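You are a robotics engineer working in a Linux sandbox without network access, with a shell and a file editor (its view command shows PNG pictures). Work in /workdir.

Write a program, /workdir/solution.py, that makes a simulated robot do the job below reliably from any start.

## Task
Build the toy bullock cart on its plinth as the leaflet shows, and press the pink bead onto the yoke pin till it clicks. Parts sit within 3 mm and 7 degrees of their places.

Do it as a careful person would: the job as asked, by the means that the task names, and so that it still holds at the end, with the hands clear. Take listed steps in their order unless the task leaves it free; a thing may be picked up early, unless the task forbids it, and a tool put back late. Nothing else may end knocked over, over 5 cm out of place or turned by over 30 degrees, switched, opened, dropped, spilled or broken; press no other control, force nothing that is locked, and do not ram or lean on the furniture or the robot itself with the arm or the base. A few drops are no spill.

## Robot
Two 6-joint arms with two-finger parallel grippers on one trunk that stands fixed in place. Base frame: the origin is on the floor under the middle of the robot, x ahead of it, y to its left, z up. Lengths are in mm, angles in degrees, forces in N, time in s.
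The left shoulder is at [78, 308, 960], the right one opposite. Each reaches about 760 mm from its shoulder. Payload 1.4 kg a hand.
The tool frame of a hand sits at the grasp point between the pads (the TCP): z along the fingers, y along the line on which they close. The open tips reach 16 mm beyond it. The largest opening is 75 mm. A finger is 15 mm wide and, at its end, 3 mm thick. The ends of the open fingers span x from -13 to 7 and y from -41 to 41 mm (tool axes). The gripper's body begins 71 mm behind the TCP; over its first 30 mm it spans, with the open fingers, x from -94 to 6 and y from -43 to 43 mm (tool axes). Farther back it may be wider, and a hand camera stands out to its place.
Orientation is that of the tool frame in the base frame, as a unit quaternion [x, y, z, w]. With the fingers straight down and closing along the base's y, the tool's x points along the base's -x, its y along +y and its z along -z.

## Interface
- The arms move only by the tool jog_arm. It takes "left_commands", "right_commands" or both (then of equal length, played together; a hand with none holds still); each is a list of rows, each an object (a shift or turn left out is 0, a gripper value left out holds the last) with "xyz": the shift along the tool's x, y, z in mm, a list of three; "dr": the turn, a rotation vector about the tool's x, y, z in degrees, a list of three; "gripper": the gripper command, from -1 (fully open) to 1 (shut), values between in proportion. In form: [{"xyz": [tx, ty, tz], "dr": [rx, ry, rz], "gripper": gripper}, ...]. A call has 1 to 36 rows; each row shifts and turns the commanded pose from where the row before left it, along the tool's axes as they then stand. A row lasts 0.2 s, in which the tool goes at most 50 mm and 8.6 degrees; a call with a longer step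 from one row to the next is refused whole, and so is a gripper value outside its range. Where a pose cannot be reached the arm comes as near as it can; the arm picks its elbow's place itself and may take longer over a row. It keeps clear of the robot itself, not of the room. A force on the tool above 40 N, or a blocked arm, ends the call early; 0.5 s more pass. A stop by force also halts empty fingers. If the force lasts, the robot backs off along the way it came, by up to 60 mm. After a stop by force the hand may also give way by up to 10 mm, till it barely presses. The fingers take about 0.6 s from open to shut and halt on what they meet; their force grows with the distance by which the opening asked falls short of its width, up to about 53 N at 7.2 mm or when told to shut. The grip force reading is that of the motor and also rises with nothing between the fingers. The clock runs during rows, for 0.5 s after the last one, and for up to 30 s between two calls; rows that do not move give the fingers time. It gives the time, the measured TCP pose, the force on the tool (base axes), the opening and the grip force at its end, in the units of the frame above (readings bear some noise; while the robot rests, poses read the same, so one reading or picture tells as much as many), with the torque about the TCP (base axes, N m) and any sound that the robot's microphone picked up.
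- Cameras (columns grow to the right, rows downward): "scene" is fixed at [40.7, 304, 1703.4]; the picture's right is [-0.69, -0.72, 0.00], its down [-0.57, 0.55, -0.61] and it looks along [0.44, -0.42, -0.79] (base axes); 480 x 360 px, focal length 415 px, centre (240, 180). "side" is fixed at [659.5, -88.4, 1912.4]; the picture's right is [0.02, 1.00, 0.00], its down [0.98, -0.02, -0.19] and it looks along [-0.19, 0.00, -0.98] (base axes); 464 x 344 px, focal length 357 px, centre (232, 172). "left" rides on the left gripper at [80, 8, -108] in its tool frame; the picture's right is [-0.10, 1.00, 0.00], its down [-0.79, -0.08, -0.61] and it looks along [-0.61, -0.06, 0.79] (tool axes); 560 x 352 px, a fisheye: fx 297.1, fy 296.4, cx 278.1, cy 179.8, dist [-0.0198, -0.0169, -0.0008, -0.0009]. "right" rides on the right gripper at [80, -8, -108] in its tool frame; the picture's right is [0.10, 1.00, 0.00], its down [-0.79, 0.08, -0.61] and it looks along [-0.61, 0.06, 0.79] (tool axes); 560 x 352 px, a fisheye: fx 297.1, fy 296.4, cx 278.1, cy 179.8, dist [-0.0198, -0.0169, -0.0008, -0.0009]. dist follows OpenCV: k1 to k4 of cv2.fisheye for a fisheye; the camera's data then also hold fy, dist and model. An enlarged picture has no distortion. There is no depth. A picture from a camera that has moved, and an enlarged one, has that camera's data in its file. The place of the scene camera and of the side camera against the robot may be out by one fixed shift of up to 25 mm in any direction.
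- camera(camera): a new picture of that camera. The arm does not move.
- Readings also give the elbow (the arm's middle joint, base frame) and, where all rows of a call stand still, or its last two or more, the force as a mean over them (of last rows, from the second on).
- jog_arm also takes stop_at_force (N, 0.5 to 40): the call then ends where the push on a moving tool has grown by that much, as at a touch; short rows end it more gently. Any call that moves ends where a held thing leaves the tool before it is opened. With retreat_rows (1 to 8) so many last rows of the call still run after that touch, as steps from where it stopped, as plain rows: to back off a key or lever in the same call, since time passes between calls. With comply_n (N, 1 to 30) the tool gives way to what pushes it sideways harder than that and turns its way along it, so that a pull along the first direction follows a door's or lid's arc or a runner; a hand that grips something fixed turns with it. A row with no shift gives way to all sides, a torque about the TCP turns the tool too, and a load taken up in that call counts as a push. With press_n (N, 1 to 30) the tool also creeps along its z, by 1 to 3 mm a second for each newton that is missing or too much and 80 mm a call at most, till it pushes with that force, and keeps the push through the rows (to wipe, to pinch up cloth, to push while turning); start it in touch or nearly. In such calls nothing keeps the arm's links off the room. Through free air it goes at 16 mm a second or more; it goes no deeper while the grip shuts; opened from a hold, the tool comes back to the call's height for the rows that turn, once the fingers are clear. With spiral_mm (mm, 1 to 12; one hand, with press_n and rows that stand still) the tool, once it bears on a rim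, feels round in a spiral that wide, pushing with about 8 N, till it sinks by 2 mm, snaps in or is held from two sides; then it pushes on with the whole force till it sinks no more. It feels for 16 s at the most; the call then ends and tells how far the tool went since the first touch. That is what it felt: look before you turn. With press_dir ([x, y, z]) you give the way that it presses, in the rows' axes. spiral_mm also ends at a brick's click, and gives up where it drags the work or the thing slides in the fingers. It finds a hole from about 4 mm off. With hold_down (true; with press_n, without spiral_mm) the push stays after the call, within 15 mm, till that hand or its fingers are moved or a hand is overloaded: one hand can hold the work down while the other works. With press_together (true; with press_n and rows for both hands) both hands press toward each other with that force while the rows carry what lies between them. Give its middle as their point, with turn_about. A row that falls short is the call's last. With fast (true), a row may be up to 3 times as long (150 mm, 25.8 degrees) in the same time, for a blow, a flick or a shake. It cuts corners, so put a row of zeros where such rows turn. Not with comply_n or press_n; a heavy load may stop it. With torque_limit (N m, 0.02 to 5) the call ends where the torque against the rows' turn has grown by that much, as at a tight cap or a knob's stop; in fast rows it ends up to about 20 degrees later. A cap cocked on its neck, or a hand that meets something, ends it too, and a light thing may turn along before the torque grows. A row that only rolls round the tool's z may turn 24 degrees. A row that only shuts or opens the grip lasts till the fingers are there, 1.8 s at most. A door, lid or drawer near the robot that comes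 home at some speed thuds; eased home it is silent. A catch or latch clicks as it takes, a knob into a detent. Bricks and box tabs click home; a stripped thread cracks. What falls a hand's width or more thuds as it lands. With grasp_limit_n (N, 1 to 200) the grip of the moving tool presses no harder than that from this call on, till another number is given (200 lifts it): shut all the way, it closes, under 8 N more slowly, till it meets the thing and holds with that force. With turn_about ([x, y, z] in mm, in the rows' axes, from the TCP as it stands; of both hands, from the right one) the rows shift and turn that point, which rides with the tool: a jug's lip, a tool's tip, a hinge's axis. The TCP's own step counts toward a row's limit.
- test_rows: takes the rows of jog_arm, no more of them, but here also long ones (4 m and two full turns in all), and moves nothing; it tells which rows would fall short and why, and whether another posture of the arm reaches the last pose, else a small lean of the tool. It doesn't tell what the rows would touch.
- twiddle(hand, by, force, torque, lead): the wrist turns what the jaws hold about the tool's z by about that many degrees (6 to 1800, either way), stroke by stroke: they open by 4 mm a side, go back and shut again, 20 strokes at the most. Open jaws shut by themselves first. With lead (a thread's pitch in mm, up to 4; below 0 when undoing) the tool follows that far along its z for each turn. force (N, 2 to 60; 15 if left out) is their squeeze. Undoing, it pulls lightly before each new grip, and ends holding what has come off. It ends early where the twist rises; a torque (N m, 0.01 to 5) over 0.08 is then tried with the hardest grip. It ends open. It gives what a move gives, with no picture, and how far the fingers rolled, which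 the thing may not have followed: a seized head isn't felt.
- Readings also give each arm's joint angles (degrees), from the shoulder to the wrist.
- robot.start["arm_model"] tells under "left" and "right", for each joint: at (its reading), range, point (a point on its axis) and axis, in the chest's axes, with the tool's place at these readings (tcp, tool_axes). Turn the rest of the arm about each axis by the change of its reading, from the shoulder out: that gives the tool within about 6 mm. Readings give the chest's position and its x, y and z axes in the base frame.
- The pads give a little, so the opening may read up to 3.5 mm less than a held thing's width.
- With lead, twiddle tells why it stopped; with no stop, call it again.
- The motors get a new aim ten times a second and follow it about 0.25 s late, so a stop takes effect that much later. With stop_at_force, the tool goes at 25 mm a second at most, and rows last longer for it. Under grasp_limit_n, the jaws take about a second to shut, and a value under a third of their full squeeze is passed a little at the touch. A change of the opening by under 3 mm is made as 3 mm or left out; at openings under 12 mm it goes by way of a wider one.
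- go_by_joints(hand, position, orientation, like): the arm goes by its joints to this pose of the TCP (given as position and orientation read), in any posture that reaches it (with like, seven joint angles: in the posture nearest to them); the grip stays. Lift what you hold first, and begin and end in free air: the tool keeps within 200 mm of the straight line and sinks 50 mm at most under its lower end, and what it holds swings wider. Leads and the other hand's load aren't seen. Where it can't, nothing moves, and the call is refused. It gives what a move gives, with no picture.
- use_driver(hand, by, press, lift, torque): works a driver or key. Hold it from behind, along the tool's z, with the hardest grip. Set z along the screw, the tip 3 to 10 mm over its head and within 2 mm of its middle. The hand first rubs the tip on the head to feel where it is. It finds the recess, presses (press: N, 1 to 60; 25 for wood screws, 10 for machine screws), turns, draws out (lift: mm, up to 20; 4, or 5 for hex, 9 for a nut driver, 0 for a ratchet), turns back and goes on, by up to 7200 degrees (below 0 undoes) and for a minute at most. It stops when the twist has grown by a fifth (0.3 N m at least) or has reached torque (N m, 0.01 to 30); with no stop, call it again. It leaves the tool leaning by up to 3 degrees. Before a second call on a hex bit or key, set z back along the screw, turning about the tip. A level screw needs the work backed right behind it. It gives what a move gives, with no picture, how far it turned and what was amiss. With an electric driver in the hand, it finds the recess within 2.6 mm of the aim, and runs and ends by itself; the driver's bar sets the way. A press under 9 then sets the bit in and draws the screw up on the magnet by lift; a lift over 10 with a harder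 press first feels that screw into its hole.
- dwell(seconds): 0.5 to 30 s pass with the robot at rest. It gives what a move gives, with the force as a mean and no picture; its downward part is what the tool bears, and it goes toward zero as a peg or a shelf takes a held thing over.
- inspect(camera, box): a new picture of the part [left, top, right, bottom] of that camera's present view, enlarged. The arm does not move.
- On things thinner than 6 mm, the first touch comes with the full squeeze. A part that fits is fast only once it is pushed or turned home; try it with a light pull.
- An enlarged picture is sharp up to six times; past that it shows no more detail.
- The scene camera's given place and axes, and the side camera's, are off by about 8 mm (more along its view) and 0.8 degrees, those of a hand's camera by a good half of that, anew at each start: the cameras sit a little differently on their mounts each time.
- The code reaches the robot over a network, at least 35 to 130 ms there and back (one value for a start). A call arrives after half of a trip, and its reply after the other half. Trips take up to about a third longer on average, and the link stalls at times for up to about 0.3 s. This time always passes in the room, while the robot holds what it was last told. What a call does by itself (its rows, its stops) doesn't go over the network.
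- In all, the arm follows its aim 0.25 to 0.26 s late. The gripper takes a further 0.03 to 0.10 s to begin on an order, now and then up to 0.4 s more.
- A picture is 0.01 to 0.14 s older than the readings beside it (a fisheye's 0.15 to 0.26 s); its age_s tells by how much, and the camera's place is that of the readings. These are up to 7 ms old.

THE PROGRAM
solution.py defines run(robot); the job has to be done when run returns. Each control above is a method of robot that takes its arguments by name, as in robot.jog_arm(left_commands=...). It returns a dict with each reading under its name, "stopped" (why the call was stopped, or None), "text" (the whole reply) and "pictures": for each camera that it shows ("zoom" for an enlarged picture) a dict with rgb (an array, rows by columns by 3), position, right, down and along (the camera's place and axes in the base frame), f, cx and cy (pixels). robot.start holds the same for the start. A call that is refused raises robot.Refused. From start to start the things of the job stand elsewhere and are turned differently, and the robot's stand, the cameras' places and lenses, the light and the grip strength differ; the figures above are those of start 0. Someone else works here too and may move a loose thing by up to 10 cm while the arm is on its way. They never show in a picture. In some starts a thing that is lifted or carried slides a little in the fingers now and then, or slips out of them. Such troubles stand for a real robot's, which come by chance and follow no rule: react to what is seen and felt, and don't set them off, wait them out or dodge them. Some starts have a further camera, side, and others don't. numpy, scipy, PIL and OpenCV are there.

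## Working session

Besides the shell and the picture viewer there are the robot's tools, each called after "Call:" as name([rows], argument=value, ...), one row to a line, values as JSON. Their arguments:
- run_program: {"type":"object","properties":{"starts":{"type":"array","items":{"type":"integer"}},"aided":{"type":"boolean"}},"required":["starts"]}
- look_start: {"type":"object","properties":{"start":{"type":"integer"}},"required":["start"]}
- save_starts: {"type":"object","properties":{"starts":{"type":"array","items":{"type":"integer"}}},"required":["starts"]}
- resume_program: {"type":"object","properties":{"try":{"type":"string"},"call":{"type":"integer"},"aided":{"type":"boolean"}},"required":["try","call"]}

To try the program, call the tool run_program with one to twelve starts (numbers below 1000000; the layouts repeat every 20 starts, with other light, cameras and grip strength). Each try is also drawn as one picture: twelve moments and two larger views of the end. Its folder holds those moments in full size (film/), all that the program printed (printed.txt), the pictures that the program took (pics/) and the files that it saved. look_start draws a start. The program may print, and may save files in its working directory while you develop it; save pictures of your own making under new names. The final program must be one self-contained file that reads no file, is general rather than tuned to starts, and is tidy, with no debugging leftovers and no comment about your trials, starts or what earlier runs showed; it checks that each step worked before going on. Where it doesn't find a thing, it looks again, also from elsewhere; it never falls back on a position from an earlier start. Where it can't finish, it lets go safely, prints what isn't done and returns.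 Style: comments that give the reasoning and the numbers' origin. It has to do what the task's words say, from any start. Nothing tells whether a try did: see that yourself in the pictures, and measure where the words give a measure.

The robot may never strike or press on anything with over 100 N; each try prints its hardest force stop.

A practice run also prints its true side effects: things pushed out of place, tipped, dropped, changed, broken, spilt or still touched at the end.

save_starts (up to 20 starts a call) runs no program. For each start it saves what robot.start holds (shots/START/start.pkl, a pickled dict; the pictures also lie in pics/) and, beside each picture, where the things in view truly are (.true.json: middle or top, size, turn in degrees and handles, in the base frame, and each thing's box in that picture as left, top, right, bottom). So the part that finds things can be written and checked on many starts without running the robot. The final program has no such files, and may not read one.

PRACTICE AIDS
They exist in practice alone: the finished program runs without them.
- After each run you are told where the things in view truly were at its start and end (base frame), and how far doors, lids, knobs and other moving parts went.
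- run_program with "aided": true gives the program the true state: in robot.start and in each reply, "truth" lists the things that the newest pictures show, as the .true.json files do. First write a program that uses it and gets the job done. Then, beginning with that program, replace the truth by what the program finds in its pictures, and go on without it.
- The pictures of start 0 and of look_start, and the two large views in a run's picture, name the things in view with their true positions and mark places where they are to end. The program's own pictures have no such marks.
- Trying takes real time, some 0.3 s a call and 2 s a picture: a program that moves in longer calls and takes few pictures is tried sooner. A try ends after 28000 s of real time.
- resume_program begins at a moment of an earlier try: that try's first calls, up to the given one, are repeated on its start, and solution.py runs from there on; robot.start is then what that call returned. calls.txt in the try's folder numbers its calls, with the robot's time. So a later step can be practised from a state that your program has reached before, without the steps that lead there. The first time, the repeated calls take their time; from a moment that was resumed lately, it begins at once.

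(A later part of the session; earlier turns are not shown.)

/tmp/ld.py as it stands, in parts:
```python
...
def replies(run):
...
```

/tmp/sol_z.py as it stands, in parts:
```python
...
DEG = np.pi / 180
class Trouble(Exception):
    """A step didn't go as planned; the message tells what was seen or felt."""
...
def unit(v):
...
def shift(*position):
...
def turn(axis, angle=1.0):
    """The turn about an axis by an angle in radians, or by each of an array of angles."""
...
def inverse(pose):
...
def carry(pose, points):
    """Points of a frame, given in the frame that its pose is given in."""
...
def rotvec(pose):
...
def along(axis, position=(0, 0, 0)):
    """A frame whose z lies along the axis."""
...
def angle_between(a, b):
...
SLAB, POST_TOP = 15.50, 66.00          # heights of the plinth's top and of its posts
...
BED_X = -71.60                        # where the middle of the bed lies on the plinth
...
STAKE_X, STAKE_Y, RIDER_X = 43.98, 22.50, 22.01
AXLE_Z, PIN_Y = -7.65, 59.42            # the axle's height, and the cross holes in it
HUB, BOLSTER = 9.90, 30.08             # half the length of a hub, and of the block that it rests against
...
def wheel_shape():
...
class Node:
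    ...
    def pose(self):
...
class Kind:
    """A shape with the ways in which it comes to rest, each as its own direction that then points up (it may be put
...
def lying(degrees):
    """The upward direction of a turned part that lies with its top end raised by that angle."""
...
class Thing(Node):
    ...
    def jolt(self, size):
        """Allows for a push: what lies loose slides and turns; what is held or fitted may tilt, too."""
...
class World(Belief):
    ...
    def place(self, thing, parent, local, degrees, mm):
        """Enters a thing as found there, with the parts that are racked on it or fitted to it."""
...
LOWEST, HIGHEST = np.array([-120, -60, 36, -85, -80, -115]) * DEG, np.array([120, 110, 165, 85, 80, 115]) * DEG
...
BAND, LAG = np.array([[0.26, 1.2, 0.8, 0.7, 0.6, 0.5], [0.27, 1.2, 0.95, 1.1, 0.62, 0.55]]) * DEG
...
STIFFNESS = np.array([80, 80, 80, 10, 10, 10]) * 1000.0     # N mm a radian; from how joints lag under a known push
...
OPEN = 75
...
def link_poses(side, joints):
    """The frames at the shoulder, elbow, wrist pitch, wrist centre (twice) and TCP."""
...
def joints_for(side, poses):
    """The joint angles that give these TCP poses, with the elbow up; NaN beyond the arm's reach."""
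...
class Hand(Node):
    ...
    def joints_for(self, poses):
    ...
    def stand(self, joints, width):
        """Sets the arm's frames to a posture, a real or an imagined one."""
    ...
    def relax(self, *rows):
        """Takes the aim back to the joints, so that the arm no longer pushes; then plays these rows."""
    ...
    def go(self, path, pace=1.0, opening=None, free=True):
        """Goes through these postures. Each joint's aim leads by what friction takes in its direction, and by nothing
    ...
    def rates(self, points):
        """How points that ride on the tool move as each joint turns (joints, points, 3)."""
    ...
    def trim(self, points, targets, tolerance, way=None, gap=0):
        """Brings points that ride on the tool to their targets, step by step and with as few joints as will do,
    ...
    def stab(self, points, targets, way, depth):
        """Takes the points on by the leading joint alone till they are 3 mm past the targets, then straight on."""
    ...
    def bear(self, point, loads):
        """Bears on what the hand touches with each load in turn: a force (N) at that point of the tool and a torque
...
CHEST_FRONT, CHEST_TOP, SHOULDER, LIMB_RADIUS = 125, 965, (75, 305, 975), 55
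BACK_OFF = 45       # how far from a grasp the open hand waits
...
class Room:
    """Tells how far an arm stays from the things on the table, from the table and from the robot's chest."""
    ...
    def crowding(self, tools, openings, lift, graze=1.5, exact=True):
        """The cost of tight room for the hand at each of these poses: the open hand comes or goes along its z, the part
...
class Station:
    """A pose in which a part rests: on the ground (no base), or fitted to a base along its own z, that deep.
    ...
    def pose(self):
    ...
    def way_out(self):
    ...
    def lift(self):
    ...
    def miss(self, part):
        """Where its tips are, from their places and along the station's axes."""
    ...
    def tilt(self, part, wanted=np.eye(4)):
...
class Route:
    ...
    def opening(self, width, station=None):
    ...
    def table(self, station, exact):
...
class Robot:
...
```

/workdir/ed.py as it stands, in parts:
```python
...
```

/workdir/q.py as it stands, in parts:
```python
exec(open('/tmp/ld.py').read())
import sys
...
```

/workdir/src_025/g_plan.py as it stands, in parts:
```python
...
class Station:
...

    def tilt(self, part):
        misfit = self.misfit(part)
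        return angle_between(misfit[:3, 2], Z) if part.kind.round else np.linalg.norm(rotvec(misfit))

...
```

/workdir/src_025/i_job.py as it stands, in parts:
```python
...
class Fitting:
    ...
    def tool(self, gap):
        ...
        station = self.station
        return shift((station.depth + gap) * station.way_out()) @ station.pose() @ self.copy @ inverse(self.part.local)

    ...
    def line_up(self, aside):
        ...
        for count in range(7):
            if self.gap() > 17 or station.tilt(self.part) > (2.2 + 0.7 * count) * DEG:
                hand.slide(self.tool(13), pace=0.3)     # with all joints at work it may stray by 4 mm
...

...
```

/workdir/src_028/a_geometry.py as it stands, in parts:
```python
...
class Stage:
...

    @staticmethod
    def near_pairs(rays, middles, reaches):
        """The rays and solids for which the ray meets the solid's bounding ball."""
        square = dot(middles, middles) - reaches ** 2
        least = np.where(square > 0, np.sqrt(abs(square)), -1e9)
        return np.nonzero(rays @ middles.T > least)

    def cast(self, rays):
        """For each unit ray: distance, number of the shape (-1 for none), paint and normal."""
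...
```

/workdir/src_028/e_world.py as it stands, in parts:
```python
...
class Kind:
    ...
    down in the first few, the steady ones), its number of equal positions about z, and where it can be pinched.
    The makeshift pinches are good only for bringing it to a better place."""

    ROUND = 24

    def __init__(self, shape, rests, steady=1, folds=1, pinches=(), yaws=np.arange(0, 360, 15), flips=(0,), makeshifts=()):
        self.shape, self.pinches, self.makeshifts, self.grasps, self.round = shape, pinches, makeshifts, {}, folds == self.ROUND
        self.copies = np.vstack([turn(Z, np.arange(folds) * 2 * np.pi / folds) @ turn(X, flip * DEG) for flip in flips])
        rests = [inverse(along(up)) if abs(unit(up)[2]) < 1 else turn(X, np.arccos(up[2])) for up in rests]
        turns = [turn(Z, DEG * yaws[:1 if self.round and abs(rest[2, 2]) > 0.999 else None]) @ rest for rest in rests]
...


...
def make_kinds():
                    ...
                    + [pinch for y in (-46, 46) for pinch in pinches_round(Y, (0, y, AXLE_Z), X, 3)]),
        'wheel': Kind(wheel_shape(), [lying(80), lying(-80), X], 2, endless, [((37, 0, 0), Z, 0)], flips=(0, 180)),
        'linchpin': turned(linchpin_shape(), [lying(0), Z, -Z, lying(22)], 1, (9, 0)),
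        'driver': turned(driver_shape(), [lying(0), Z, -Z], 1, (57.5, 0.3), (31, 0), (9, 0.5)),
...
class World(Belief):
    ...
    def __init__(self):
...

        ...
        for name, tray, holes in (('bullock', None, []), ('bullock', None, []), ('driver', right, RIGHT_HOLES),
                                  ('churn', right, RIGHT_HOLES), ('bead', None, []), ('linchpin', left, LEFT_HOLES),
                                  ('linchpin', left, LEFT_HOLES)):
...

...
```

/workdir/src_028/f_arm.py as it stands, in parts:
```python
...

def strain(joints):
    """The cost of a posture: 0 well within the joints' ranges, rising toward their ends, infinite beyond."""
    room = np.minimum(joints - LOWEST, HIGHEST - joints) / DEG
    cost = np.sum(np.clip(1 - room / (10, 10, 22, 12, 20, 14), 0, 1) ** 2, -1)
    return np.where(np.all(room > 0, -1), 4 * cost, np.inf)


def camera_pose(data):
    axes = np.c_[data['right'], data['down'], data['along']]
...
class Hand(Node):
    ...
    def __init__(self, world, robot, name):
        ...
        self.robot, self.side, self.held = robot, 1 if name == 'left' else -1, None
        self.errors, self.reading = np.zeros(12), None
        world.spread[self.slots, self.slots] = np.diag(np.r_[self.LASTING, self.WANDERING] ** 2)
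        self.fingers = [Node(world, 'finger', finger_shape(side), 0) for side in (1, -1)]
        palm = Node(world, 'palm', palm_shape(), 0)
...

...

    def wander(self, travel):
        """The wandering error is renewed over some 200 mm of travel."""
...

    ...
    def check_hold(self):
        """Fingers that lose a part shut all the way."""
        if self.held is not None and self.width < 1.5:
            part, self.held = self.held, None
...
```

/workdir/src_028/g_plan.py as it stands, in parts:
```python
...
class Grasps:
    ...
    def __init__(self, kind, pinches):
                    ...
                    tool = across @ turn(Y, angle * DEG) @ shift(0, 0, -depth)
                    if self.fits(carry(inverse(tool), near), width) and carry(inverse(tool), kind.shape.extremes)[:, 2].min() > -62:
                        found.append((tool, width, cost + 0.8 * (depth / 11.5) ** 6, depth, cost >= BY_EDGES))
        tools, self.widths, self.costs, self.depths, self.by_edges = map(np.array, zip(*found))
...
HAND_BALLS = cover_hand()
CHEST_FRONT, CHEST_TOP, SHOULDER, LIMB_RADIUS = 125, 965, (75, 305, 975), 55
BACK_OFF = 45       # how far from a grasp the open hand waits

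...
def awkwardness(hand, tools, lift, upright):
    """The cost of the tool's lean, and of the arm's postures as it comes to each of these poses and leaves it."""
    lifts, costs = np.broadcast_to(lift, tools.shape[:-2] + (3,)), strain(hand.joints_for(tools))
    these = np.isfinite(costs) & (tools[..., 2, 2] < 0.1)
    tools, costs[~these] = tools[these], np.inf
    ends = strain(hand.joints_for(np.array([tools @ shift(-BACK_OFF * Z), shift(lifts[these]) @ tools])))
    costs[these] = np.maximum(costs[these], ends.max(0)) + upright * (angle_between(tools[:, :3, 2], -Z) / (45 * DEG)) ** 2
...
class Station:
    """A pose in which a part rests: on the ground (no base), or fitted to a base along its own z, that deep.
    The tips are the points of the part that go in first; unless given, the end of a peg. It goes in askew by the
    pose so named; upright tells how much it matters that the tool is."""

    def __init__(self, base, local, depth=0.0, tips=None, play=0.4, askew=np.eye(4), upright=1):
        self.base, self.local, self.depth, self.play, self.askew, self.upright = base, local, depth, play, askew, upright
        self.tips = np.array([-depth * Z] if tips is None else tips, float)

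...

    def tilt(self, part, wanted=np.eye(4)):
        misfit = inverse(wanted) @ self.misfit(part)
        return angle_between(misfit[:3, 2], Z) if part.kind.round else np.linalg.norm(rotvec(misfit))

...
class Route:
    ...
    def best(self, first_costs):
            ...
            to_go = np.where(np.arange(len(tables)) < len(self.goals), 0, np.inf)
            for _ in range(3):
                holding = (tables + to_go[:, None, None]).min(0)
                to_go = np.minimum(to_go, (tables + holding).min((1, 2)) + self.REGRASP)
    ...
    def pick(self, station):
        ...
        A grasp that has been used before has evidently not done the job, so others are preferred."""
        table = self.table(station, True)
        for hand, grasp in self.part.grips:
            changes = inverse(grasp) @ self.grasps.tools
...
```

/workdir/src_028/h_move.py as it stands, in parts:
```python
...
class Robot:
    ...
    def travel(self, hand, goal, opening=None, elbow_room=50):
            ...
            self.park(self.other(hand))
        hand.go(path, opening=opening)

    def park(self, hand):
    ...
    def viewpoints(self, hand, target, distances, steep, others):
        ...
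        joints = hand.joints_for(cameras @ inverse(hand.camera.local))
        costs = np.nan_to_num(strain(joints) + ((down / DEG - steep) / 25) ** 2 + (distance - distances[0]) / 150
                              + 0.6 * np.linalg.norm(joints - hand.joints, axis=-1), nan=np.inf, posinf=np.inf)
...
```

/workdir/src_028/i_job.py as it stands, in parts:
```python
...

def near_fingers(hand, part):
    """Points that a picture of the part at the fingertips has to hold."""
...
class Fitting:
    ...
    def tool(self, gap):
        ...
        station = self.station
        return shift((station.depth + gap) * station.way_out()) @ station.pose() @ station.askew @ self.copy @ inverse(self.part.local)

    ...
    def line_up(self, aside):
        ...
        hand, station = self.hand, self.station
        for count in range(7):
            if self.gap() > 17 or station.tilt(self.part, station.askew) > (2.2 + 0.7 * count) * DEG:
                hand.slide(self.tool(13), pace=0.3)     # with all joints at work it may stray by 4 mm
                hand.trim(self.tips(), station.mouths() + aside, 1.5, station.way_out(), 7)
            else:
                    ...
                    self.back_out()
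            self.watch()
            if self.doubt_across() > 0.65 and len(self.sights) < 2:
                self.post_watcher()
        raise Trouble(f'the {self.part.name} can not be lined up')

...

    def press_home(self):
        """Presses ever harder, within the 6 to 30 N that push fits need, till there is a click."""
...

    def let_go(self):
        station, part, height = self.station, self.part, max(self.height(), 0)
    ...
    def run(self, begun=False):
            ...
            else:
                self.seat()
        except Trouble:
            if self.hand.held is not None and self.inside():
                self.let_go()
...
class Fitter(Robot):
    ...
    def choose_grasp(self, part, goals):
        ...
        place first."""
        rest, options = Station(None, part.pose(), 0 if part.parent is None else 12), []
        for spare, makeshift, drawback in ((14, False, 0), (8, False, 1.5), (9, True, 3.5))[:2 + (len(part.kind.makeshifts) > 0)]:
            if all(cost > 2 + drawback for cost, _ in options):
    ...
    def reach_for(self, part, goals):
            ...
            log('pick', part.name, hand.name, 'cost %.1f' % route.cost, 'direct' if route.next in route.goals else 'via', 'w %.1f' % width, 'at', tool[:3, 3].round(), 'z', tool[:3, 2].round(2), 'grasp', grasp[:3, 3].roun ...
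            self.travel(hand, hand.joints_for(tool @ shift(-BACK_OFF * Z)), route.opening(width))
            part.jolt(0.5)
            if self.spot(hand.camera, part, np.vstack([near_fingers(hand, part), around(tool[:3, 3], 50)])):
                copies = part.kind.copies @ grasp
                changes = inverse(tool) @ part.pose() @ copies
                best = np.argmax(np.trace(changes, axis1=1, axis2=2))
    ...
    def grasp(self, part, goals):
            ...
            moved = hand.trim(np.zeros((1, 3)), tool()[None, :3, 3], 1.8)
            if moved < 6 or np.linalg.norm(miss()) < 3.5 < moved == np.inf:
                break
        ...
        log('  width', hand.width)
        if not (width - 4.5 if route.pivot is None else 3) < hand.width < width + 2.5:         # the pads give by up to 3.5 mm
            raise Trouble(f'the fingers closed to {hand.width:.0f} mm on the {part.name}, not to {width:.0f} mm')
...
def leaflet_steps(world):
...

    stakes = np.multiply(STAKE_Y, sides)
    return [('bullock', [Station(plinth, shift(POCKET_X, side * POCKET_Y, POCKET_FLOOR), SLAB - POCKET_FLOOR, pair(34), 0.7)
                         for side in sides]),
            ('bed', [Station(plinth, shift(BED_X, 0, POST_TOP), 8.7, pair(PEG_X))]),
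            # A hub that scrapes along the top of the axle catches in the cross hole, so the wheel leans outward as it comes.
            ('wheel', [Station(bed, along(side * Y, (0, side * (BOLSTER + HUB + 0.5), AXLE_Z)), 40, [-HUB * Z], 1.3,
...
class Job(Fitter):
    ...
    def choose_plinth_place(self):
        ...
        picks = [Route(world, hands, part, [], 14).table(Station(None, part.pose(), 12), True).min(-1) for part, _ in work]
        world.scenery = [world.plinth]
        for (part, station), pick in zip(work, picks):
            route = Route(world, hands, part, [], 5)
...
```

```bash
cd /workdir
cat > /tmp/e1.py <<'E'
from ed import edit
edit('g',
("""CHEST_FRONT, CHEST_TOP, SHOULDER, LIMB_RADIUS = 125, 965, (75, 305, 975), 55
""","""CHEST_FRONT, CHEST_TOP = 180, 1005      # 10 mm beyond where the robot holds a hand back by itself (found with test_rows)
SHOULDER, LIMB_RADIUS = (75, 305, 975), 55
"""),
("""                    if self.fits(carry(inverse(tool), near), width) and carry(inverse(tool), kind.shape.extremes)[:, 2].min() > -62:
""","""                    if self.clears_palm(carry(inverse(tool), points[::5])) and self.fits(carry(inverse(tool), near), width):
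"""),
("""    @staticmethod
    def fits(points, width):""","""    @staticmethod
    def clears_palm(points):
        \"\"\"The block between the fingers begins 61 mm behind the TCP.\"\"\"
        x, y, z = points.T
        return np.all(z > np.where((abs(x + 44) < 60) & (abs(y) < 55), -50, -62))

    @staticmethod
    def fits(points, width):"""),
("""strain(hand.joints_for(tools))
    these""","""hand.strain(hand.joints_for(tools))
    these"""),
("ends = strain(hand.joints_for(np.array([tools @","ends = hand.strain(hand.joints_for(np.array([tools @"),
("""It goes in askew by the
    pose so named; upright tells how much it matters that the tool is.\"\"\"

    def __init__(self, base, local, depth=0.0, tips=None, play=0.4, askew=np.eye(4), upright=1):
        self.base, self.local, self.depth, self.play, self.askew, self.upright = base, local, depth, play, askew, upright
""","""Once in, it may have to
    follow the lane of another station. Upright tells how much it matters that the tool is.\"\"\"

    def __init__(self, base, local, depth=0.0, tips=None, play=0.4, lane=None, upright=1):
        self.base, self.local, self.depth, self.play, self.lane, self.upright = base, local, depth, play, lane, upright
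"""),
("""    def tilt(self, part, wanted=np.eye(4)):
        misfit = inverse(wanted) @ self.misfit(part)
""","""    def tilt(self, part):
        misfit = self.misfit(part)
"""),
("""        table = self.table(station, True)
        for hand, grasp in self.part.grips:""","""        table = np.where(self.part.kind.alike, self.table(station, True), np.inf)
        for hand, grasp in self.part.grips:"""),
)
edit('f',
("""def strain(joints):
    \"\"\"The cost of a posture: 0 well within the joints' ranges, rising toward their ends, infinite beyond.\"\"\"
    room = np.minimum(joints - LOWEST, HIGHEST - joints) / DEG
    cost = np.sum(np.clip(1 - room / (10, 10, 22, 12, 20, 14), 0, 1) ** 2, -1)
    return np.where(np.all(room > 0, -1), 4 * cost, np.inf)


""",""),
("""        self.errors, self.reading = np.zeros(12), None
""","""        self.errors, self.reading = np.zeros(12), None
        self.shunned = []       # postures that the arm has failed to get to
"""),
("""    def wander(self, travel):""","""    def strain(self, joints):
        \"\"\"The cost of a posture: 0 well within the joints' ranges, rising toward their ends, infinite beyond.\"\"\"
        room = np.minimum(joints - LOWEST, HIGHEST - joints) / DEG
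        cost = np.sum(np.clip(1 - room / (10, 10, 22, 12, 20, 14), 0, 1) ** 2, -1)
        for other in self.shunned:
            cost = cost + 1.5 * np.exp(-np.sum((joints - other) ** 2, -1) / (30 * DEG) ** 2)
        return np.where(np.all(room > 0, -1), 4 * cost, np.inf)

    def wander(self, travel):"""),
)
edit('h',
("np.nan_to_num(strain(joints) +","np.nan_to_num(hand.strain(joints) +"),
("""        hand.go(path, opening=opening)
""","""        hand.shunned.append(goal)       # it stays so unless the arm gets there
        hand.go(path, opening=opening)
        hand.shunned.pop()
"""),
)
edit('e',
("""    The makeshift pinches are good only for bringing it to a better place.\"\"\"
""","""    The makeshift pinches are good only for bringing it to a better place. A wheel fits in any position,
    but is alike to the fingers only from spoke to spoke.\"\"\"
"""),
("flips=(0,), makeshifts=()):","flips=(0,), makeshifts=(),\n                 spokes=ROUND):"),
("""        rests = [inverse(along(up))""","""        self.alike = np.arange(len(self.copies)) % (self.ROUND // spokes) == 0
        rests = [inverse(along(up))"""),
("""        'wheel': Kind(wheel_shape(), [lying(80), lying(-80), X], 2, endless, [((37, 0, 0), Z, 0)], flips=(0, 180)),
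""","""        # A wheel is held by the faces of its rim; one that lies flat, by a spoke.
        'wheel': Kind(wheel_shape(), [lying(80), lying(-80), X], 2, endless,
                      [(carry(turn(Z, angle * DEG), 37 * X), Z, 0) for angle in (0, 15, 30)]
                      + [(radius * X, Y, 4) for radius in (19, 22, 25)], flips=(0, 180), spokes=8),
"""),
)
edit('i',
("station.pose() @ station.askew @ self.copy","station.pose() @ self.copy"),
("station.tilt(self.part, station.askew) >","station.tilt(self.part) >"),
("""        for count in range(7):
            if self.gap() > 17""","""        for count in range(7):
            if Room(self.fitter.world, self.part).crowding(self.tool(-station.depth)[None], [hand.width], station.lift(), 7)[0] == np.inf:
                raise Trouble(f'there is no room for the hand as the {self.part.name} sits in it')
            if self.gap() > 17"""),
("""    def press_home(self):""","    def let_go(self):","""    def follow_lane(self):
        \"\"\"Takes a wheel home along its lane. Each push starts 3 mm back and aims farther than the one before.\"\"\"
        hand, lane = self.hand, self.station.lane
        for count in range(4):
            if self.height() < 1.5 + 0.2 * count:
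                break
            height = min(self.height(), lane.depth)
            gate = carry(lane.pose(), lane.tips + height * Z)
            hand.trim(self.tips(), gate, 1.2, lane.way_out(), 3)
            hand.stab(self.tips(), gate, lane.way_out(), height + 2 + 1.5 * count)
            log('   slid', self.station.miss(self.part).round(2).tolist(), 'lane', lane.miss(self.part).round(1).tolist(), 'lag', ((hand.aim - hand.joints) / DEG).round(1))
            self.fitter.shaken(hand, pushed=True)
            self.watch()

    def press_home(self):
        \"\"\"Presses ever harder, within the 6 to 30 N that push fits need, till there is a click. The robot ends the call
        where the wrist gives by 20 degrees; a push that leans a little toward the tool's own direction puts that off.\"\"\"
        hand, self.pressed = self.hand, True
        way = unit(0.35 * hand.pose()[:3, 2] - self.station.way_out())
        try:
            for force in (11, 14, 17, 20, 24, 29, 34):
                if self.part.must_click:
                    hand.bear(self.tips()[0], [np.r_[force * way, 0, 0, 0]])
                    log('   pressed', force, self.station.miss(self.part).round(2).tolist(), self.part.must_click)
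            hand.relax()
        except Trouble:
            if hand.held is None:
                raise
        self.fitter.shaken(hand)
        if self.part.must_click:
            raise Trouble(f'the {self.part.name} does not click')

"""),
("""            self.watch()
        if not self.inside():
            raise Trouble(f'the {self.part.name} does not go home')
""","""            self.watch()
"""),
("""            else:
                self.seat()
        except Trouble:""","""            elif self.station.lane is not None:
                self.follow_lane()
            else:
                self.seat()
            if not self.inside():
                raise Trouble(f'the {self.part.name} does not go home')
        except Trouble:"""),
("""        rest, options = Station(None, part.pose(), 0 if part.parent is None else 12), []
""","""        loose, options = part.parent is None, []
        rest = Station(None, part.pose(), 0 if loose else 12, upright=PRESSING if part.must_click and not loose else 1)
"""),
("""            self.travel(hand, hand.joints_for(tool @ shift(-BACK_OFF * Z)), route.opening(width))
""","""            # The fingers open wider than planned where that leaves them more room.
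            openings = np.minimum(route.opening(width) + np.arange(0, 13, 4), OPEN)
            costs = Room(self.world).crowding(np.tile(tool, (4, 1, 1)), openings, np.zeros(3), 5) - 0.02 * openings
            log('   opening', openings[costs.argmin()] - route.opening(width), costs.round(2))
            self.travel(hand, hand.joints_for(tool @ shift(-BACK_OFF * Z)), openings[costs.argmin()])
"""),
("copies = part.kind.copies @ grasp\n","copies = part.kind.copies[part.kind.alike] @ grasp\n"),
("""        for _ in range(3):
            part.jolt(0.3)""","""        for count in range(3):
            part.jolt(0.3)"""),
("if moved < 6 or np.linalg.norm(miss()) < 3.5 < moved == np.inf:","if moved < 6 or (np.linalg.norm(miss()) < 3.5 and (moved == np.inf or count == 2)):"),
("if not (width - 4.5 if route.pivot is None else 3) < hand.width < width + 2.5: ","if not (max(width - 4.5, 0.5) if route.pivot is None else 3) < hand.width < width + 2.5: "),
("""    stakes = np.multiply(STAKE_Y, sides)
""","""    def on_axle(side):
        \"\"\"A wheel hangs so low that its rim would catch the plinth's side. So from there on it is held high,
        which rocks the bed by half of what its pegs allow.\"\"\"
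        local, tips = along(side * Y, (0, side * (BOLSTER + HUB + 0.5), AXLE_Z)), [-HUB * Z]
        return Station(bed, local, 40, tips, 1.3, Station(plinth, on_posts @ turn(X, side * 3.5 * DEG) @ local, 27.5, tips))

    stakes, on_posts = np.multiply(STAKE_Y, sides), shift(BED_X, 0, POST_TOP)
"""),
("Station(plinth, shift(BED_X, 0, POST_TOP), 8.7","Station(plinth, on_posts, 8.7"),
("""            # A hub that scrapes""","            ('linchpin',","""            ('wheel', [on_axle(side) for side in sides]),
"""),
("""def near_fingers(hand, part):""","""PRESSING = 12       # how much an upright tool matters for a push fit: leaning by 20 degrees it gives 22 N, by 40 only 12 N


def near_fingers(hand, part):"""),
("""        world.scenery = [world.plinth]
""","""        bead, pin = work[-1]
        work, picks = work + [(bead, Station(pin.base, pin.local, upright=PRESSING))], picks + [np.zeros(picks[-1].shape)]
        world.scenery = [world.plinth]
"""),
)
E
python /tmp/e1.py && grep -n "strain(" src/*.py dry.py fake.py; grep -n askew src/*.py dry.py fake.py; cat dry.py; cat dryall.sh
```

```text
src/f_arm.py:127:    def strain(self, joints):
src/g_plan.py:128:    lifts, costs = np.broadcast_to(lift, tools.shape[:-2] + (3,)), hand.strain(hand.joints_for(tools))
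src/g_plan.py:131:    ends = hand.strain(hand.joints_for(np.array([tools @ shift(-BACK_OFF * Z), shift(lifts[these]) @ tools])))
src/h_move.py:96:        costs = np.nan_to_num(hand.strain(joints) + ((down / DEG - steep) / 25) ** 2 + (distance - distances[0]) / 150
src/e_world.py:43:    askew, bar, endless, neck = np.arange(-18, 19, 6), [Z, Y, -Y, -Z], Kind.ROUND, unit((24.7, 0, 5.1))
src/e_world.py:56:        'leaflet': Kind(leaflet_shape(), [Z], yaws=askew),
src/e_world.py:57:        'left tray': Kind(left_tray_shape(), [Z], yaws=askew),
src/e_world.py:58:        'right tray': Kind(right_tray_shape(), [Z], yaws=askew),
"""kinematic dry run: plans every step of a layout and teleports the parts"""
import sys,time; sys.path.insert(0,'/workdir')
import dev,numpy as np
NS=dev.load(); globals().update(NS); np.set_printoptions(suppress=True,linewidth=200,precision=2,legacy='1.25')
LL=dev.pk('/workdir/layouts'); OUT=[]
NS['log']=lambda *w: OUT.append(' '.join(map(str,w))) if w[0]=='plinth to' else None
KINDS=make_kinds(); NS['make_kinds']=lambda:KINDS
class Stub:
    class Refused(Exception): pass
    def __init__(s,start): s.start=dev.pk('/workdir/shots/%d/start'%start)
class Dry(Job):
    noise=1
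    def __init__(s,start):
        super().__init__(Stub(start)); W=s.world; L=LL[start]; s.rng=np.random.default_rng(start); s.moves=0; s.fails=[]; s.total=0
        lo=L['tb'][1]; W.table.shape=Shape([box('table',(lo[0],lo[0]+900),(lo[1],lo[1]+1185),(-1,0))],50,100)
        for k,t in enumerate([W.table,W.leaflet,W.left_tray,W.right_tray,W.plinth]+W.parts):
            pose=L[k][1] if k in L else shift(600,-400,756)
            if t in W.racked: pass
            else: t.parent=None; t.local=pose
            W.scenery.append(t)
    def locate(s,t): pass
    def survey(s): pass
    def bring(s,part,goals):
        text=''; t0=time.time()
        try:
            for _ in range(5):
                route,hand,width,grasp=s.choose_grasp(part,goals); text+='' if route.spare==14 else ' s%d'%route.spare; tool=part.pose()@grasp; s.moves+=1
                text+=' %s%.0f(%.0f)'%(hand.name[0].upper(),route.cost,angle_between(tool[:3,2],-Z)/DEG); s.total+=route.cost*(_==0)
                hand.stand(hand.joints_for(tool),width-1.3); part.grips.append((hand,grasp))
                err=turn(Y,s.rng.normal()*1.5*DEG*s.noise)@shift(s.rng.normal(size=3)*(1.2,0,1.2)*s.noise)
                part.parent,part.local,hand.held=hand,err@inverse(grasp),part
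                try: station,copy=route.put(hand)
                finally: hand.held=None
                tool=station.pose()@copy@inverse(part.local); q=hand.joints_for(tool)
                text+='>%s(%.0f e%.0f)'%('' if goals and station in goals else 'via[%.0f %.0f %.1f]'%(*station.pose()[:2,3],station.pose()[2,2]),angle_between(tool[:3,2],-Z)/DEG,q[2]/DEG)
                part.must_click=part.must_click and station not in (goals or []); part.parent=station.base; part.local=station.local@copy; hand.stand(s.PARKED*(hand.side,1,1,1,1,1),75)
                if goals is None or station in goals: return station
            raise Trouble('no nearer')
        except Trouble as e:
            text+=' FAIL '+str(e)[:40]; s.fails.append(part.name)
            if goals: part.parent=goals[0].base; part.local=goals[0].local; return goals[0]
            s.world.hide(part)
        finally: OUT.append('%s%s:%s'%(part.name.replace(' stake',''),'*'*(goals is None),text))
    def run(s):
        while True:
            name,step=s.next_step()
            if name=='check': return
            step()
if __name__=='__main__':
    for start in map(int,sys.argv[1:]):
        del OUT[:]; t=time.time(); job=Dry(start); job.run()
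        print('==',start,'moves',job.moves,'total %.0f'%job.total,'fails',job.fails,'%.0f s'%(time.time()-t)); print('  ',' | '.join(OUT),flush=True)
export OMP_NUM_THREADS=1 OPENBLAS_NUM_THREADS=1; cd /workdir
echo "$@" | tr ' ' '\n' | xargs -P2 -I{} sh -c 'python dry.py {} > /tmp/dry_{}.txt 2>&1'
for s in "$@"; do cat /tmp/dry_$s.txt; done
```

```bash
cd /workdir && python - <<'E'
exec(open('/tmp/ld.py').read())
for run,cs in (('028_start33',(36,37,820,821)),('028_start29',(64,65))):
    rs=replies(run)
    for c in cs: r=rs[c][2]; print(run,c,rs[c][0],r['left_grip_width'],r['right_grip_width'],r.get('stopped'))
rs=replies('029_start0') if os.path.exists('runs/029_start0/replies.pkl') else []
E
grep -h "  width" runs/028_start33/log.txt | head -30 | tr '\n' ' '; grep -h "pick " runs/028_start33/log.txt | cut -c1-70 | head -30
```

```text
028_start33 36 jog_arm 0.0 75.0 stopped in row 6 (left hand): the held thing left the tool; the commanded pose is now the measured one
028_start33 37 dwell 0.0 75.0 None
028_start33 820 jog_arm 24.4 0.0 stopped in row 6 (right hand): the held thing left the tool; the commanded pose is now the measured one
028_start33 821 dwell 24.4 0.0 None
028_start29 64 jog_arm 34.8 0.0 stopped in row 7 (right hand): the held thing left the tool; the commanded pose is now the measured one
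028_start29 65 dwell 34.8 0.0 None
[35 95/130]   width 15.1 [102 260/341]   width 14.8 [116 288/377]   width 26.0 [183 389/551]   width 26.6 [207 423/611]   width 8.7 [289 533/782]   width 7.3 [343 606/882]   width 7.0 [426 797/1159]   width 58.8 [520 979/1383]   width 25.8 [541 1014/1419]   width 25.8 [588 1083/1511]   width 58.5 [622 1131/1586]   width 7.3 [666 1235/1710]   width 10.4 [706 1301/1785]   width 0.0 [716 1316/1797]   width 10.4 [764 1408/1914]   width 10.4 [782 1443/1949]   width 10.4 [817 1498/2025]   width 22.1 [833 1527/2066]   width 21.6 [866 1581/2165]   width 17.4 [895 1633/2252]   width 10.4 [925 1675/2299]   width 10.4 [953 1723/2356]   width 10.6 [979 1766/2405]   width 10.4 [1040 1858/2521]   width 10.4 [1071 1910/2588]   width 10.4 [1113 1981/2715]   width 11.2 [1150 2061/2891]   width 11.2 [1166 2114/2980]   width 10.6 [1202 2191/3130]   width 10.6 [23 46/91] pick plinth left cost 1.3 direct w 15.8 at [506.   0. 804.]
[41 104/158] pick plinth right cost 1.5 direct w 15.8 at [500.   0. 80
[69 165/240] pick plinth left cost 1.9 direct w 15.8 at [497.  -3. 803
[95 226/316] pick plinth left cost 2.1 direct w 15.8 at [497.   2. 808
[109 276/364] pick bullock right cost 0.6 direct w 28.2 at [ 433. -382
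[174 374/533] pick bullock right cost 0.9 direct w 28.2 at [ 590. -413
[201 411/595] pick bed left cost 5.5 direct w 9.7 at [552. 379. 781.] 
[277 516/768] pick wheel left cost 0.1 direct w 7.9 at [487. 260. 830.
[335 593/871] pick wheel left cost 0.1 direct w 7.9 at [489. 385. 831.
[404 748/1104] pick bed left cost 4.8 direct w 60.0 at [407.  41. 767.
[408 760/1119] pick bed left cost 0.5 direct w 60.0 at [382.  45. 793.
[418 781/1145] pick bed left cost 0.3 direct w 60.0 at [405.  10. 791.
[475 887/1293] pick bullock right cost 15.9 via w 28.3 at [466. -92. 7
[484 909/1317] pick bullock left cost 16.4 via w 28.2 at [464. -87. 77
[503 949/1361] pick bullock left cost 20.1 via w 28.2 at [458. -87. 76
[527 993/1400] pick bullock left cost 1.1 direct w 28.2 at [522. 271. 
[579 1066/1493] pick bed left cost 1.1 direct w 60.0 at [407.  78. 828
[581 1070/1499] pick bed left cost 1.2 direct w 60.0 at [415.  77. 814
[615 1118/1576] pick wheel left cost 1.0 direct w 7.9 at [476.  95. 83
[649 1204/1692] pick linchpin left cost 0.9 direct w 11.8 at [422. 474
[690 1272/1762] pick linchpin left cost 27.6 via w 11.8 at [477. 474. 
[692 1282/1770] pick linchpin left cost 1.8 direct w 11.8 at [481. 465
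[710 1306/1789] pick linchpin left cost 7.0 direct w 11.8 at [486. 483
[757 1396/1904] pick linchpin left cost 20.9 via w 11.8 at [424. 505. 
[771 1420/1931] pick linchpin left cost 9.4 direct w 11.8 at [518. 265
[809 1483/2011] pick driver right cost 8.1 direct w 23.5 at [ 500. -45
[824 1510/2047] pick driver right cost 2.8 direct w 23.5 at [ 505. -45
[858 1564/2144] pick churn right cost 0.3 direct w 18.8 at [ 415. -437
[888 1619/2238] pick yellow stake right cost 1.5 direct w 11.2 at [ 41
[916 1659/2289] pick yellow stake right cost 2.3 direct w 11.2 at [ 45
```

```bash
cd /workdir && cat > /tmp/e2.py <<'E'
from ed import edit
edit('f',("self.held is not None and self.width < 1.5","self.held is not None and self.width < 0.5"))
edit('dry.py',("""                if goals is None or station in goals: return station
""","""                if part.name=='bead' and station in (goals or []):
                    part.must_click=True; route,hand,width,grasp=s.choose_grasp(part,[station]); part.must_click=False; tool=part.pose()@grasp; hand.stand(hand.joints_for(tool),14)
                    way=unit(0.35*tool[:3,2]-Z); T=link_poses(hand.side,hand.joints+1e-4*np.eye(7,6))[-1]@shift(inverse(grasp)[:3,3]); rates=(T[:6,:3,3]-T[6,:3,3])/1e-4
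                    for F in range(10,36):
                        lead=F*(rates@way)/STIFFNESS; lead+=BAND*np.clip(3*lead/BAND,-1,1)
                        if np.linalg.norm(rotvec(inverse(T[6])@link_poses(hand.side,hand.joints+lead)[-1]))>19.7*DEG: break
                    text+=' PRESS lean %.0f e%.0f max %d N'%(angle_between(tool[:3,2],-Z)/DEG,hand.joints[2]/DEG,F-1)
                if goals is None or station in goals: return station
"""))
E
python /tmp/e2.py; time bash dryall.sh 0 1 2 3 4 5 6 7 | cut -c1-1100
```

```text
== 0 moves 24 total 117 fails [] 101 s
   plinth to [415. -95. 740.] [  0.   0. -85.] cost 131 stay 394 of 74 | linchpin*: L9(40)>via[454 130 0.0](48 e134) | plinth: R1(30)>(29 e115) | bullock: R7(61)>(61 e134) | bullock: R3(41)>(39 e118) | bed: L5(30)>(29 e97) | wheel: L0(3)>(3 e65) | wheel: L1(6)>(37 e87) | linchpin: R12(48)>(43 e65) | linchpin: L2(19)>(18 e93) | driver: R12(14)>via[524 -426 0.0](11 e68) R4(48)>(44 e89) | churn: R13(7)>via[509 -444 -0.1](8 e70) R5(44)>(57 e95) | yellow: R1(6)>(6 e79) | yellow: R1(18)>(19 e80) | red: R0(6)>(7 e73) | red: R0(6)>(6 e72) | red: R0(18)>(19 e73) | red: R1(18)>(16 e97) | rail: R3(6)>(5 e73) | rail: R10(13)>(13 e64) | yoke: s8 R15(23)>(22 e69) | bead: s8 L20(13)>via[480 300 0.0](11 e90) L8(36)>(53 e65) PRESS lean 6 e93 max 34 N
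== 1 moves 24 total 103 fails [] 95 s
   plinth to [414. -60. 740.] [  0.   0. -85.] cost 131 stay 357 of 87 | plinth: R1(30)>(31 e97) | bullock: R0(15)>(17 e84) | bullock: R9(44)>via[406 -520 1.0](45 e119) R0(6)>(7 e91) | bed: L5(30)>(30 e107) | wheel: L0(3)>(3 e77) | wheel: L1(6)>(20 e75) | linchpin: L3(17)>(18 e103) | linchpin: L4(17)>(19 e59) | driver: R12(2)>via[458 -530 0.0](1 e71) R4(48)>(44 e88) | churn: R13(10)>via[499 -384 -0.1](8 e81) R5(44)>(55 e114) | yellow: R1(6)>(5 e74) | yellow: R1(18)>(19 e74) | red: R0(6)>(6 e68) | red: R0(6)>(6 e74) | red: R1(18)>(20 e94) | red: R1(18)>(17 e55) | rail: R3(6)>(5 e65) | rail: R10(13)>(14 e70) | yoke: R14(28)>(29 e93) | bead: L23(40)>via[480 310 0.0](37 e86) L7(36)>(54 e59) PRESS lean 6 e90 max 34 N
== 2 moves 22 total 67 fails [] 94 s
   plinth to [352.   0. 740.] [  0.   0. -90.] cost 81 stay 262 of 84 | driver*: R1(1)>via[380 -452 0.0](0 e101) | plinth: L1(30)>(33 e122) | bullock: R0(6)>(6 e88) | bullock: R1(25)>(23 e130) | bed: L1(6)>(5 e96) | wheel: L0(3)>(4 e88) | wheel: L0(3)>(1 e105) | linchpin: L2(4)>(9 e66) | linchpin: L7(17)>(16 e105) | driver: R5(24)>(66 e87) | churn: R13(3)>via[500 -109 -0.1](4 e57) L5(44)>(55 e113) | yellow: R1(6)>(9 e79) | yellow: R1(18)>(18 e70) | red: R0(6)>(2 e76) | red: R0(18)>(19 e68) | red: R1(30)>(29 e97) | red: R1(30)>(32 e82) | rail: R4(6)>(5 e55) | rail: R5(30)>(29 e78) | yoke: R13(13)>(13 e88) | bead: L10(39)>(53 e82) PRESS lean 6 e101 max 34 N
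== 3 moves 22 total 78 fails [] 87 s
   plinth to [436. -81. 740.] [  0.   0. -75.] cost 91 stay 264 of 66 | linchpin*: L9(55)>via[452 407 0.0](33 e99) | plinth: R0(18)>(17 e81) | bullock: R0(5)>(5 e74) | bullock: R3(30)>(30 e94) | bed: L5(30)>(31 e93) | wheel: L0(3)>(3 e63) | wheel: L1(6)>(24 e76) | linchpin: L10(36)>(54 e68) | linchpin: L2(16)>(17 e85) | driver: R15(21)>via[544 -416 0.0](8 e64) R4(48)>(42 e92) | churn: R3(57)>(54 e80) | yellow: R1(6)>(6 e76) | yellow: R1(18)>(19 e74) | red: R0(6)>(6 e74) | red: R0(6)>(8 e66) | red: R0(18)>(15 e58) | red: R1(18)>(21 e83) | rail: R3(6)>(8 e73) | rail: R5(18)>(20 e62) | yoke: R13(13)>(15 e75) | bead: L6(39)>(43 e64) PRESS lean 6 e79 max 34 N
== 4 moves 26 total 165 fails [] 117 s
   plinth to [435. -37. 740.] [  0.   0. -75.] cost 150 stay 343 of 70 | linchpin*: L5(0)>via[488 463 0.0](1 e79) | plinth: L2(42)>(40 e98) | bullock: R21(38)>via[553 -407 1.0](56 e48) R0(18)>(18 e68) | bullock: R26(37)>via[464 -539 0.0](33 e69) R13(15)>via[547 -413 1.0](75 e105) R0(18)>(20 e98) | bed: L5(30)>(31 e105) | wheel: L0(3)>(1 e74) | wheel: L0(6)>(22 e84) | linchpin: L10(36)>(53 e71) | linchpin: L32(0)>via[480 304 0.0](1 e90) L21(36)>(57 e139) | driver: R22(39)>via[444 -506 0.0](35 e80) R4(36)>(52 e124) | churn: R0(17)>(19 e64) | yellow: R1(6)>(6 e71) | yellow: R1(18)>(17 e58) | red: R0(18)>(16 e64) | red: R0(18)>(19 e73) | red: R1(18)>(19 e77) | red: R1(30)>(28 e72) | rail: R5(18)>(16 e66) | rail: R10(13)>(13 e61) | yoke: R14(28)>(28 e81) | bead: L7(31)>(42 e68) PRESS lean 6 e73 max 34 N
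== 5 moves 22 total 101 fails [] 92 s
   plinth to [454. -29. 740.] [  0.   0. -89.] cost 149 stay 488 of 39 | plinth: L2(42)>(41 e73) | bullock: R0(6)>(8 e63) | bullock: R8(25)>via[533 -393 1.0](24 e94) R0(6)>(7 e75) | bed: L5(30)>(30 e107) | wheel: L2(9)>(38 e101) | wheel: L2(15)>(46 e81) | linchpin: L3(42)>(41 e119) | linchpin: L6(31)>(30 e54) | driver: R13(19)>via[504 -496 0.0](10 e64) R4(24)>(68 e116) | churn: R1(29)>(28 e64) | yellow: R2(18)>(18 e60) | yellow: R7(30)>(31 e74) | red: R1(18)>(16 e77) | red: R1(18)>(17 e58) | red: R1(30)>(32 e77) | red: R1(30)>(31 e60) | rail: R6(30)>(30 e70) | rail: R14(22)>(20 e52) | yoke: R15(28)>(27 e69) | bead: L10(9)>(76 e115) PRESS lean 6 e74 max 34 N
== 6 moves 26 total 125 fails [] 104 s
   plinth to [402. -80. 740.] [  0.   0. -90.] cost 166 stay 295 of 61 | plinth: R0(6)>(8 e90) | bullock: R2(16)>(16 e77) | bullock: s9 R20(43)>via[447 -454 0.0](38 e127) R22(12)>via[534 -449 0.0](13 e85) R13(48)>via[503 -447 1.0](40 e81) R0(6)>(5 e111) | bed: L5(18)>(16 e92) | wheel: L0(3)>(5 e77) | wheel: L1(18)>(34 e85) | linchpin: L4(8)>(6 e92) | linchpin: L24(12)>via[480 266 0.0](11 e90) L11(36)>(53 e75) | driver: R7(49)>(42 e79) | churn: R13(6)>via[489 -424 -0.1](8 e81) R5(44)>(53 e115) | yellow: R1(6)>(5 e85) | yellow: R1(18)>(16 e75) | red: R0(6)>(6 e77) | red: R0(6)>(7 e73) | red: R0(18)>(16 e64) | red: R1(18)>(20 e102) | rail: R4(6)>(4 e69) | rail: R10(13)>(13 e73) | yoke: R14(28)>(27 e96) | bead: L18(0)>via[480 290 0.0](1 e89) L7(36)>(55 e63) PRESS lean 6 e98 max 34 N
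== 7 moves 20 total 43 fails [] 77 s
   plinth to [385.   9. 740.] [  0.   0. 106.] cost 63 stay 268 of 76 | plinth: L1(30)>(30 e106) | bullock: R0(6)>(5 e76) | bullock: R1(23)>(23 e84) | bed: L2(18)>(18 e77) | wheel: L0(6)>(7 e57) | wheel: L1(15)>(27 e72) | linchpin: L2(6)>(6 e76) | linchpin: L4(30)>(30 e67) | driver: R4(24)>(65 e135) | churn: R0(5)>(6 e92) | yellow: R1(6)>(6 e70) | yellow: R1(30)>(32 e118) | red: R0(6)>(7 e79) | red: R0(6)>(6 e80) | red: R0(6)>(6 e100) | red: R0(6)>(6 e62) | rail: R3(6)>(7 e97) | rail: R3(6)>(8 e82) | yoke: R13(22)>(21 e74) | bead: L7(16)>(54 e141) PRESS lean 6 e90 max 34 N
real	6m26.775s
user	12m35.838s
sys	0m6.053s
```

```bash
cd /workdir && ls runs/028_start33 runs/028_start33/film; python -c "
from PIL import Image; print(Image.open('runs/028_start33/film.png').size)"
```

```text
runs/028_start33:
calls.txt
ck
film
film.png
log.txt
o
pics
printed.txt
replies.pkl
solution.py

runs/028_start33/film:
00_0s.png
01_74s.png
02_145s.png
03_226s.png
04_381s.png
05_525s.png
06_823s.png
07_1137s.png
08_1408s.png
09_1644s.png
10_2029s.png
11_2347s.png
(1280, 1000)
```

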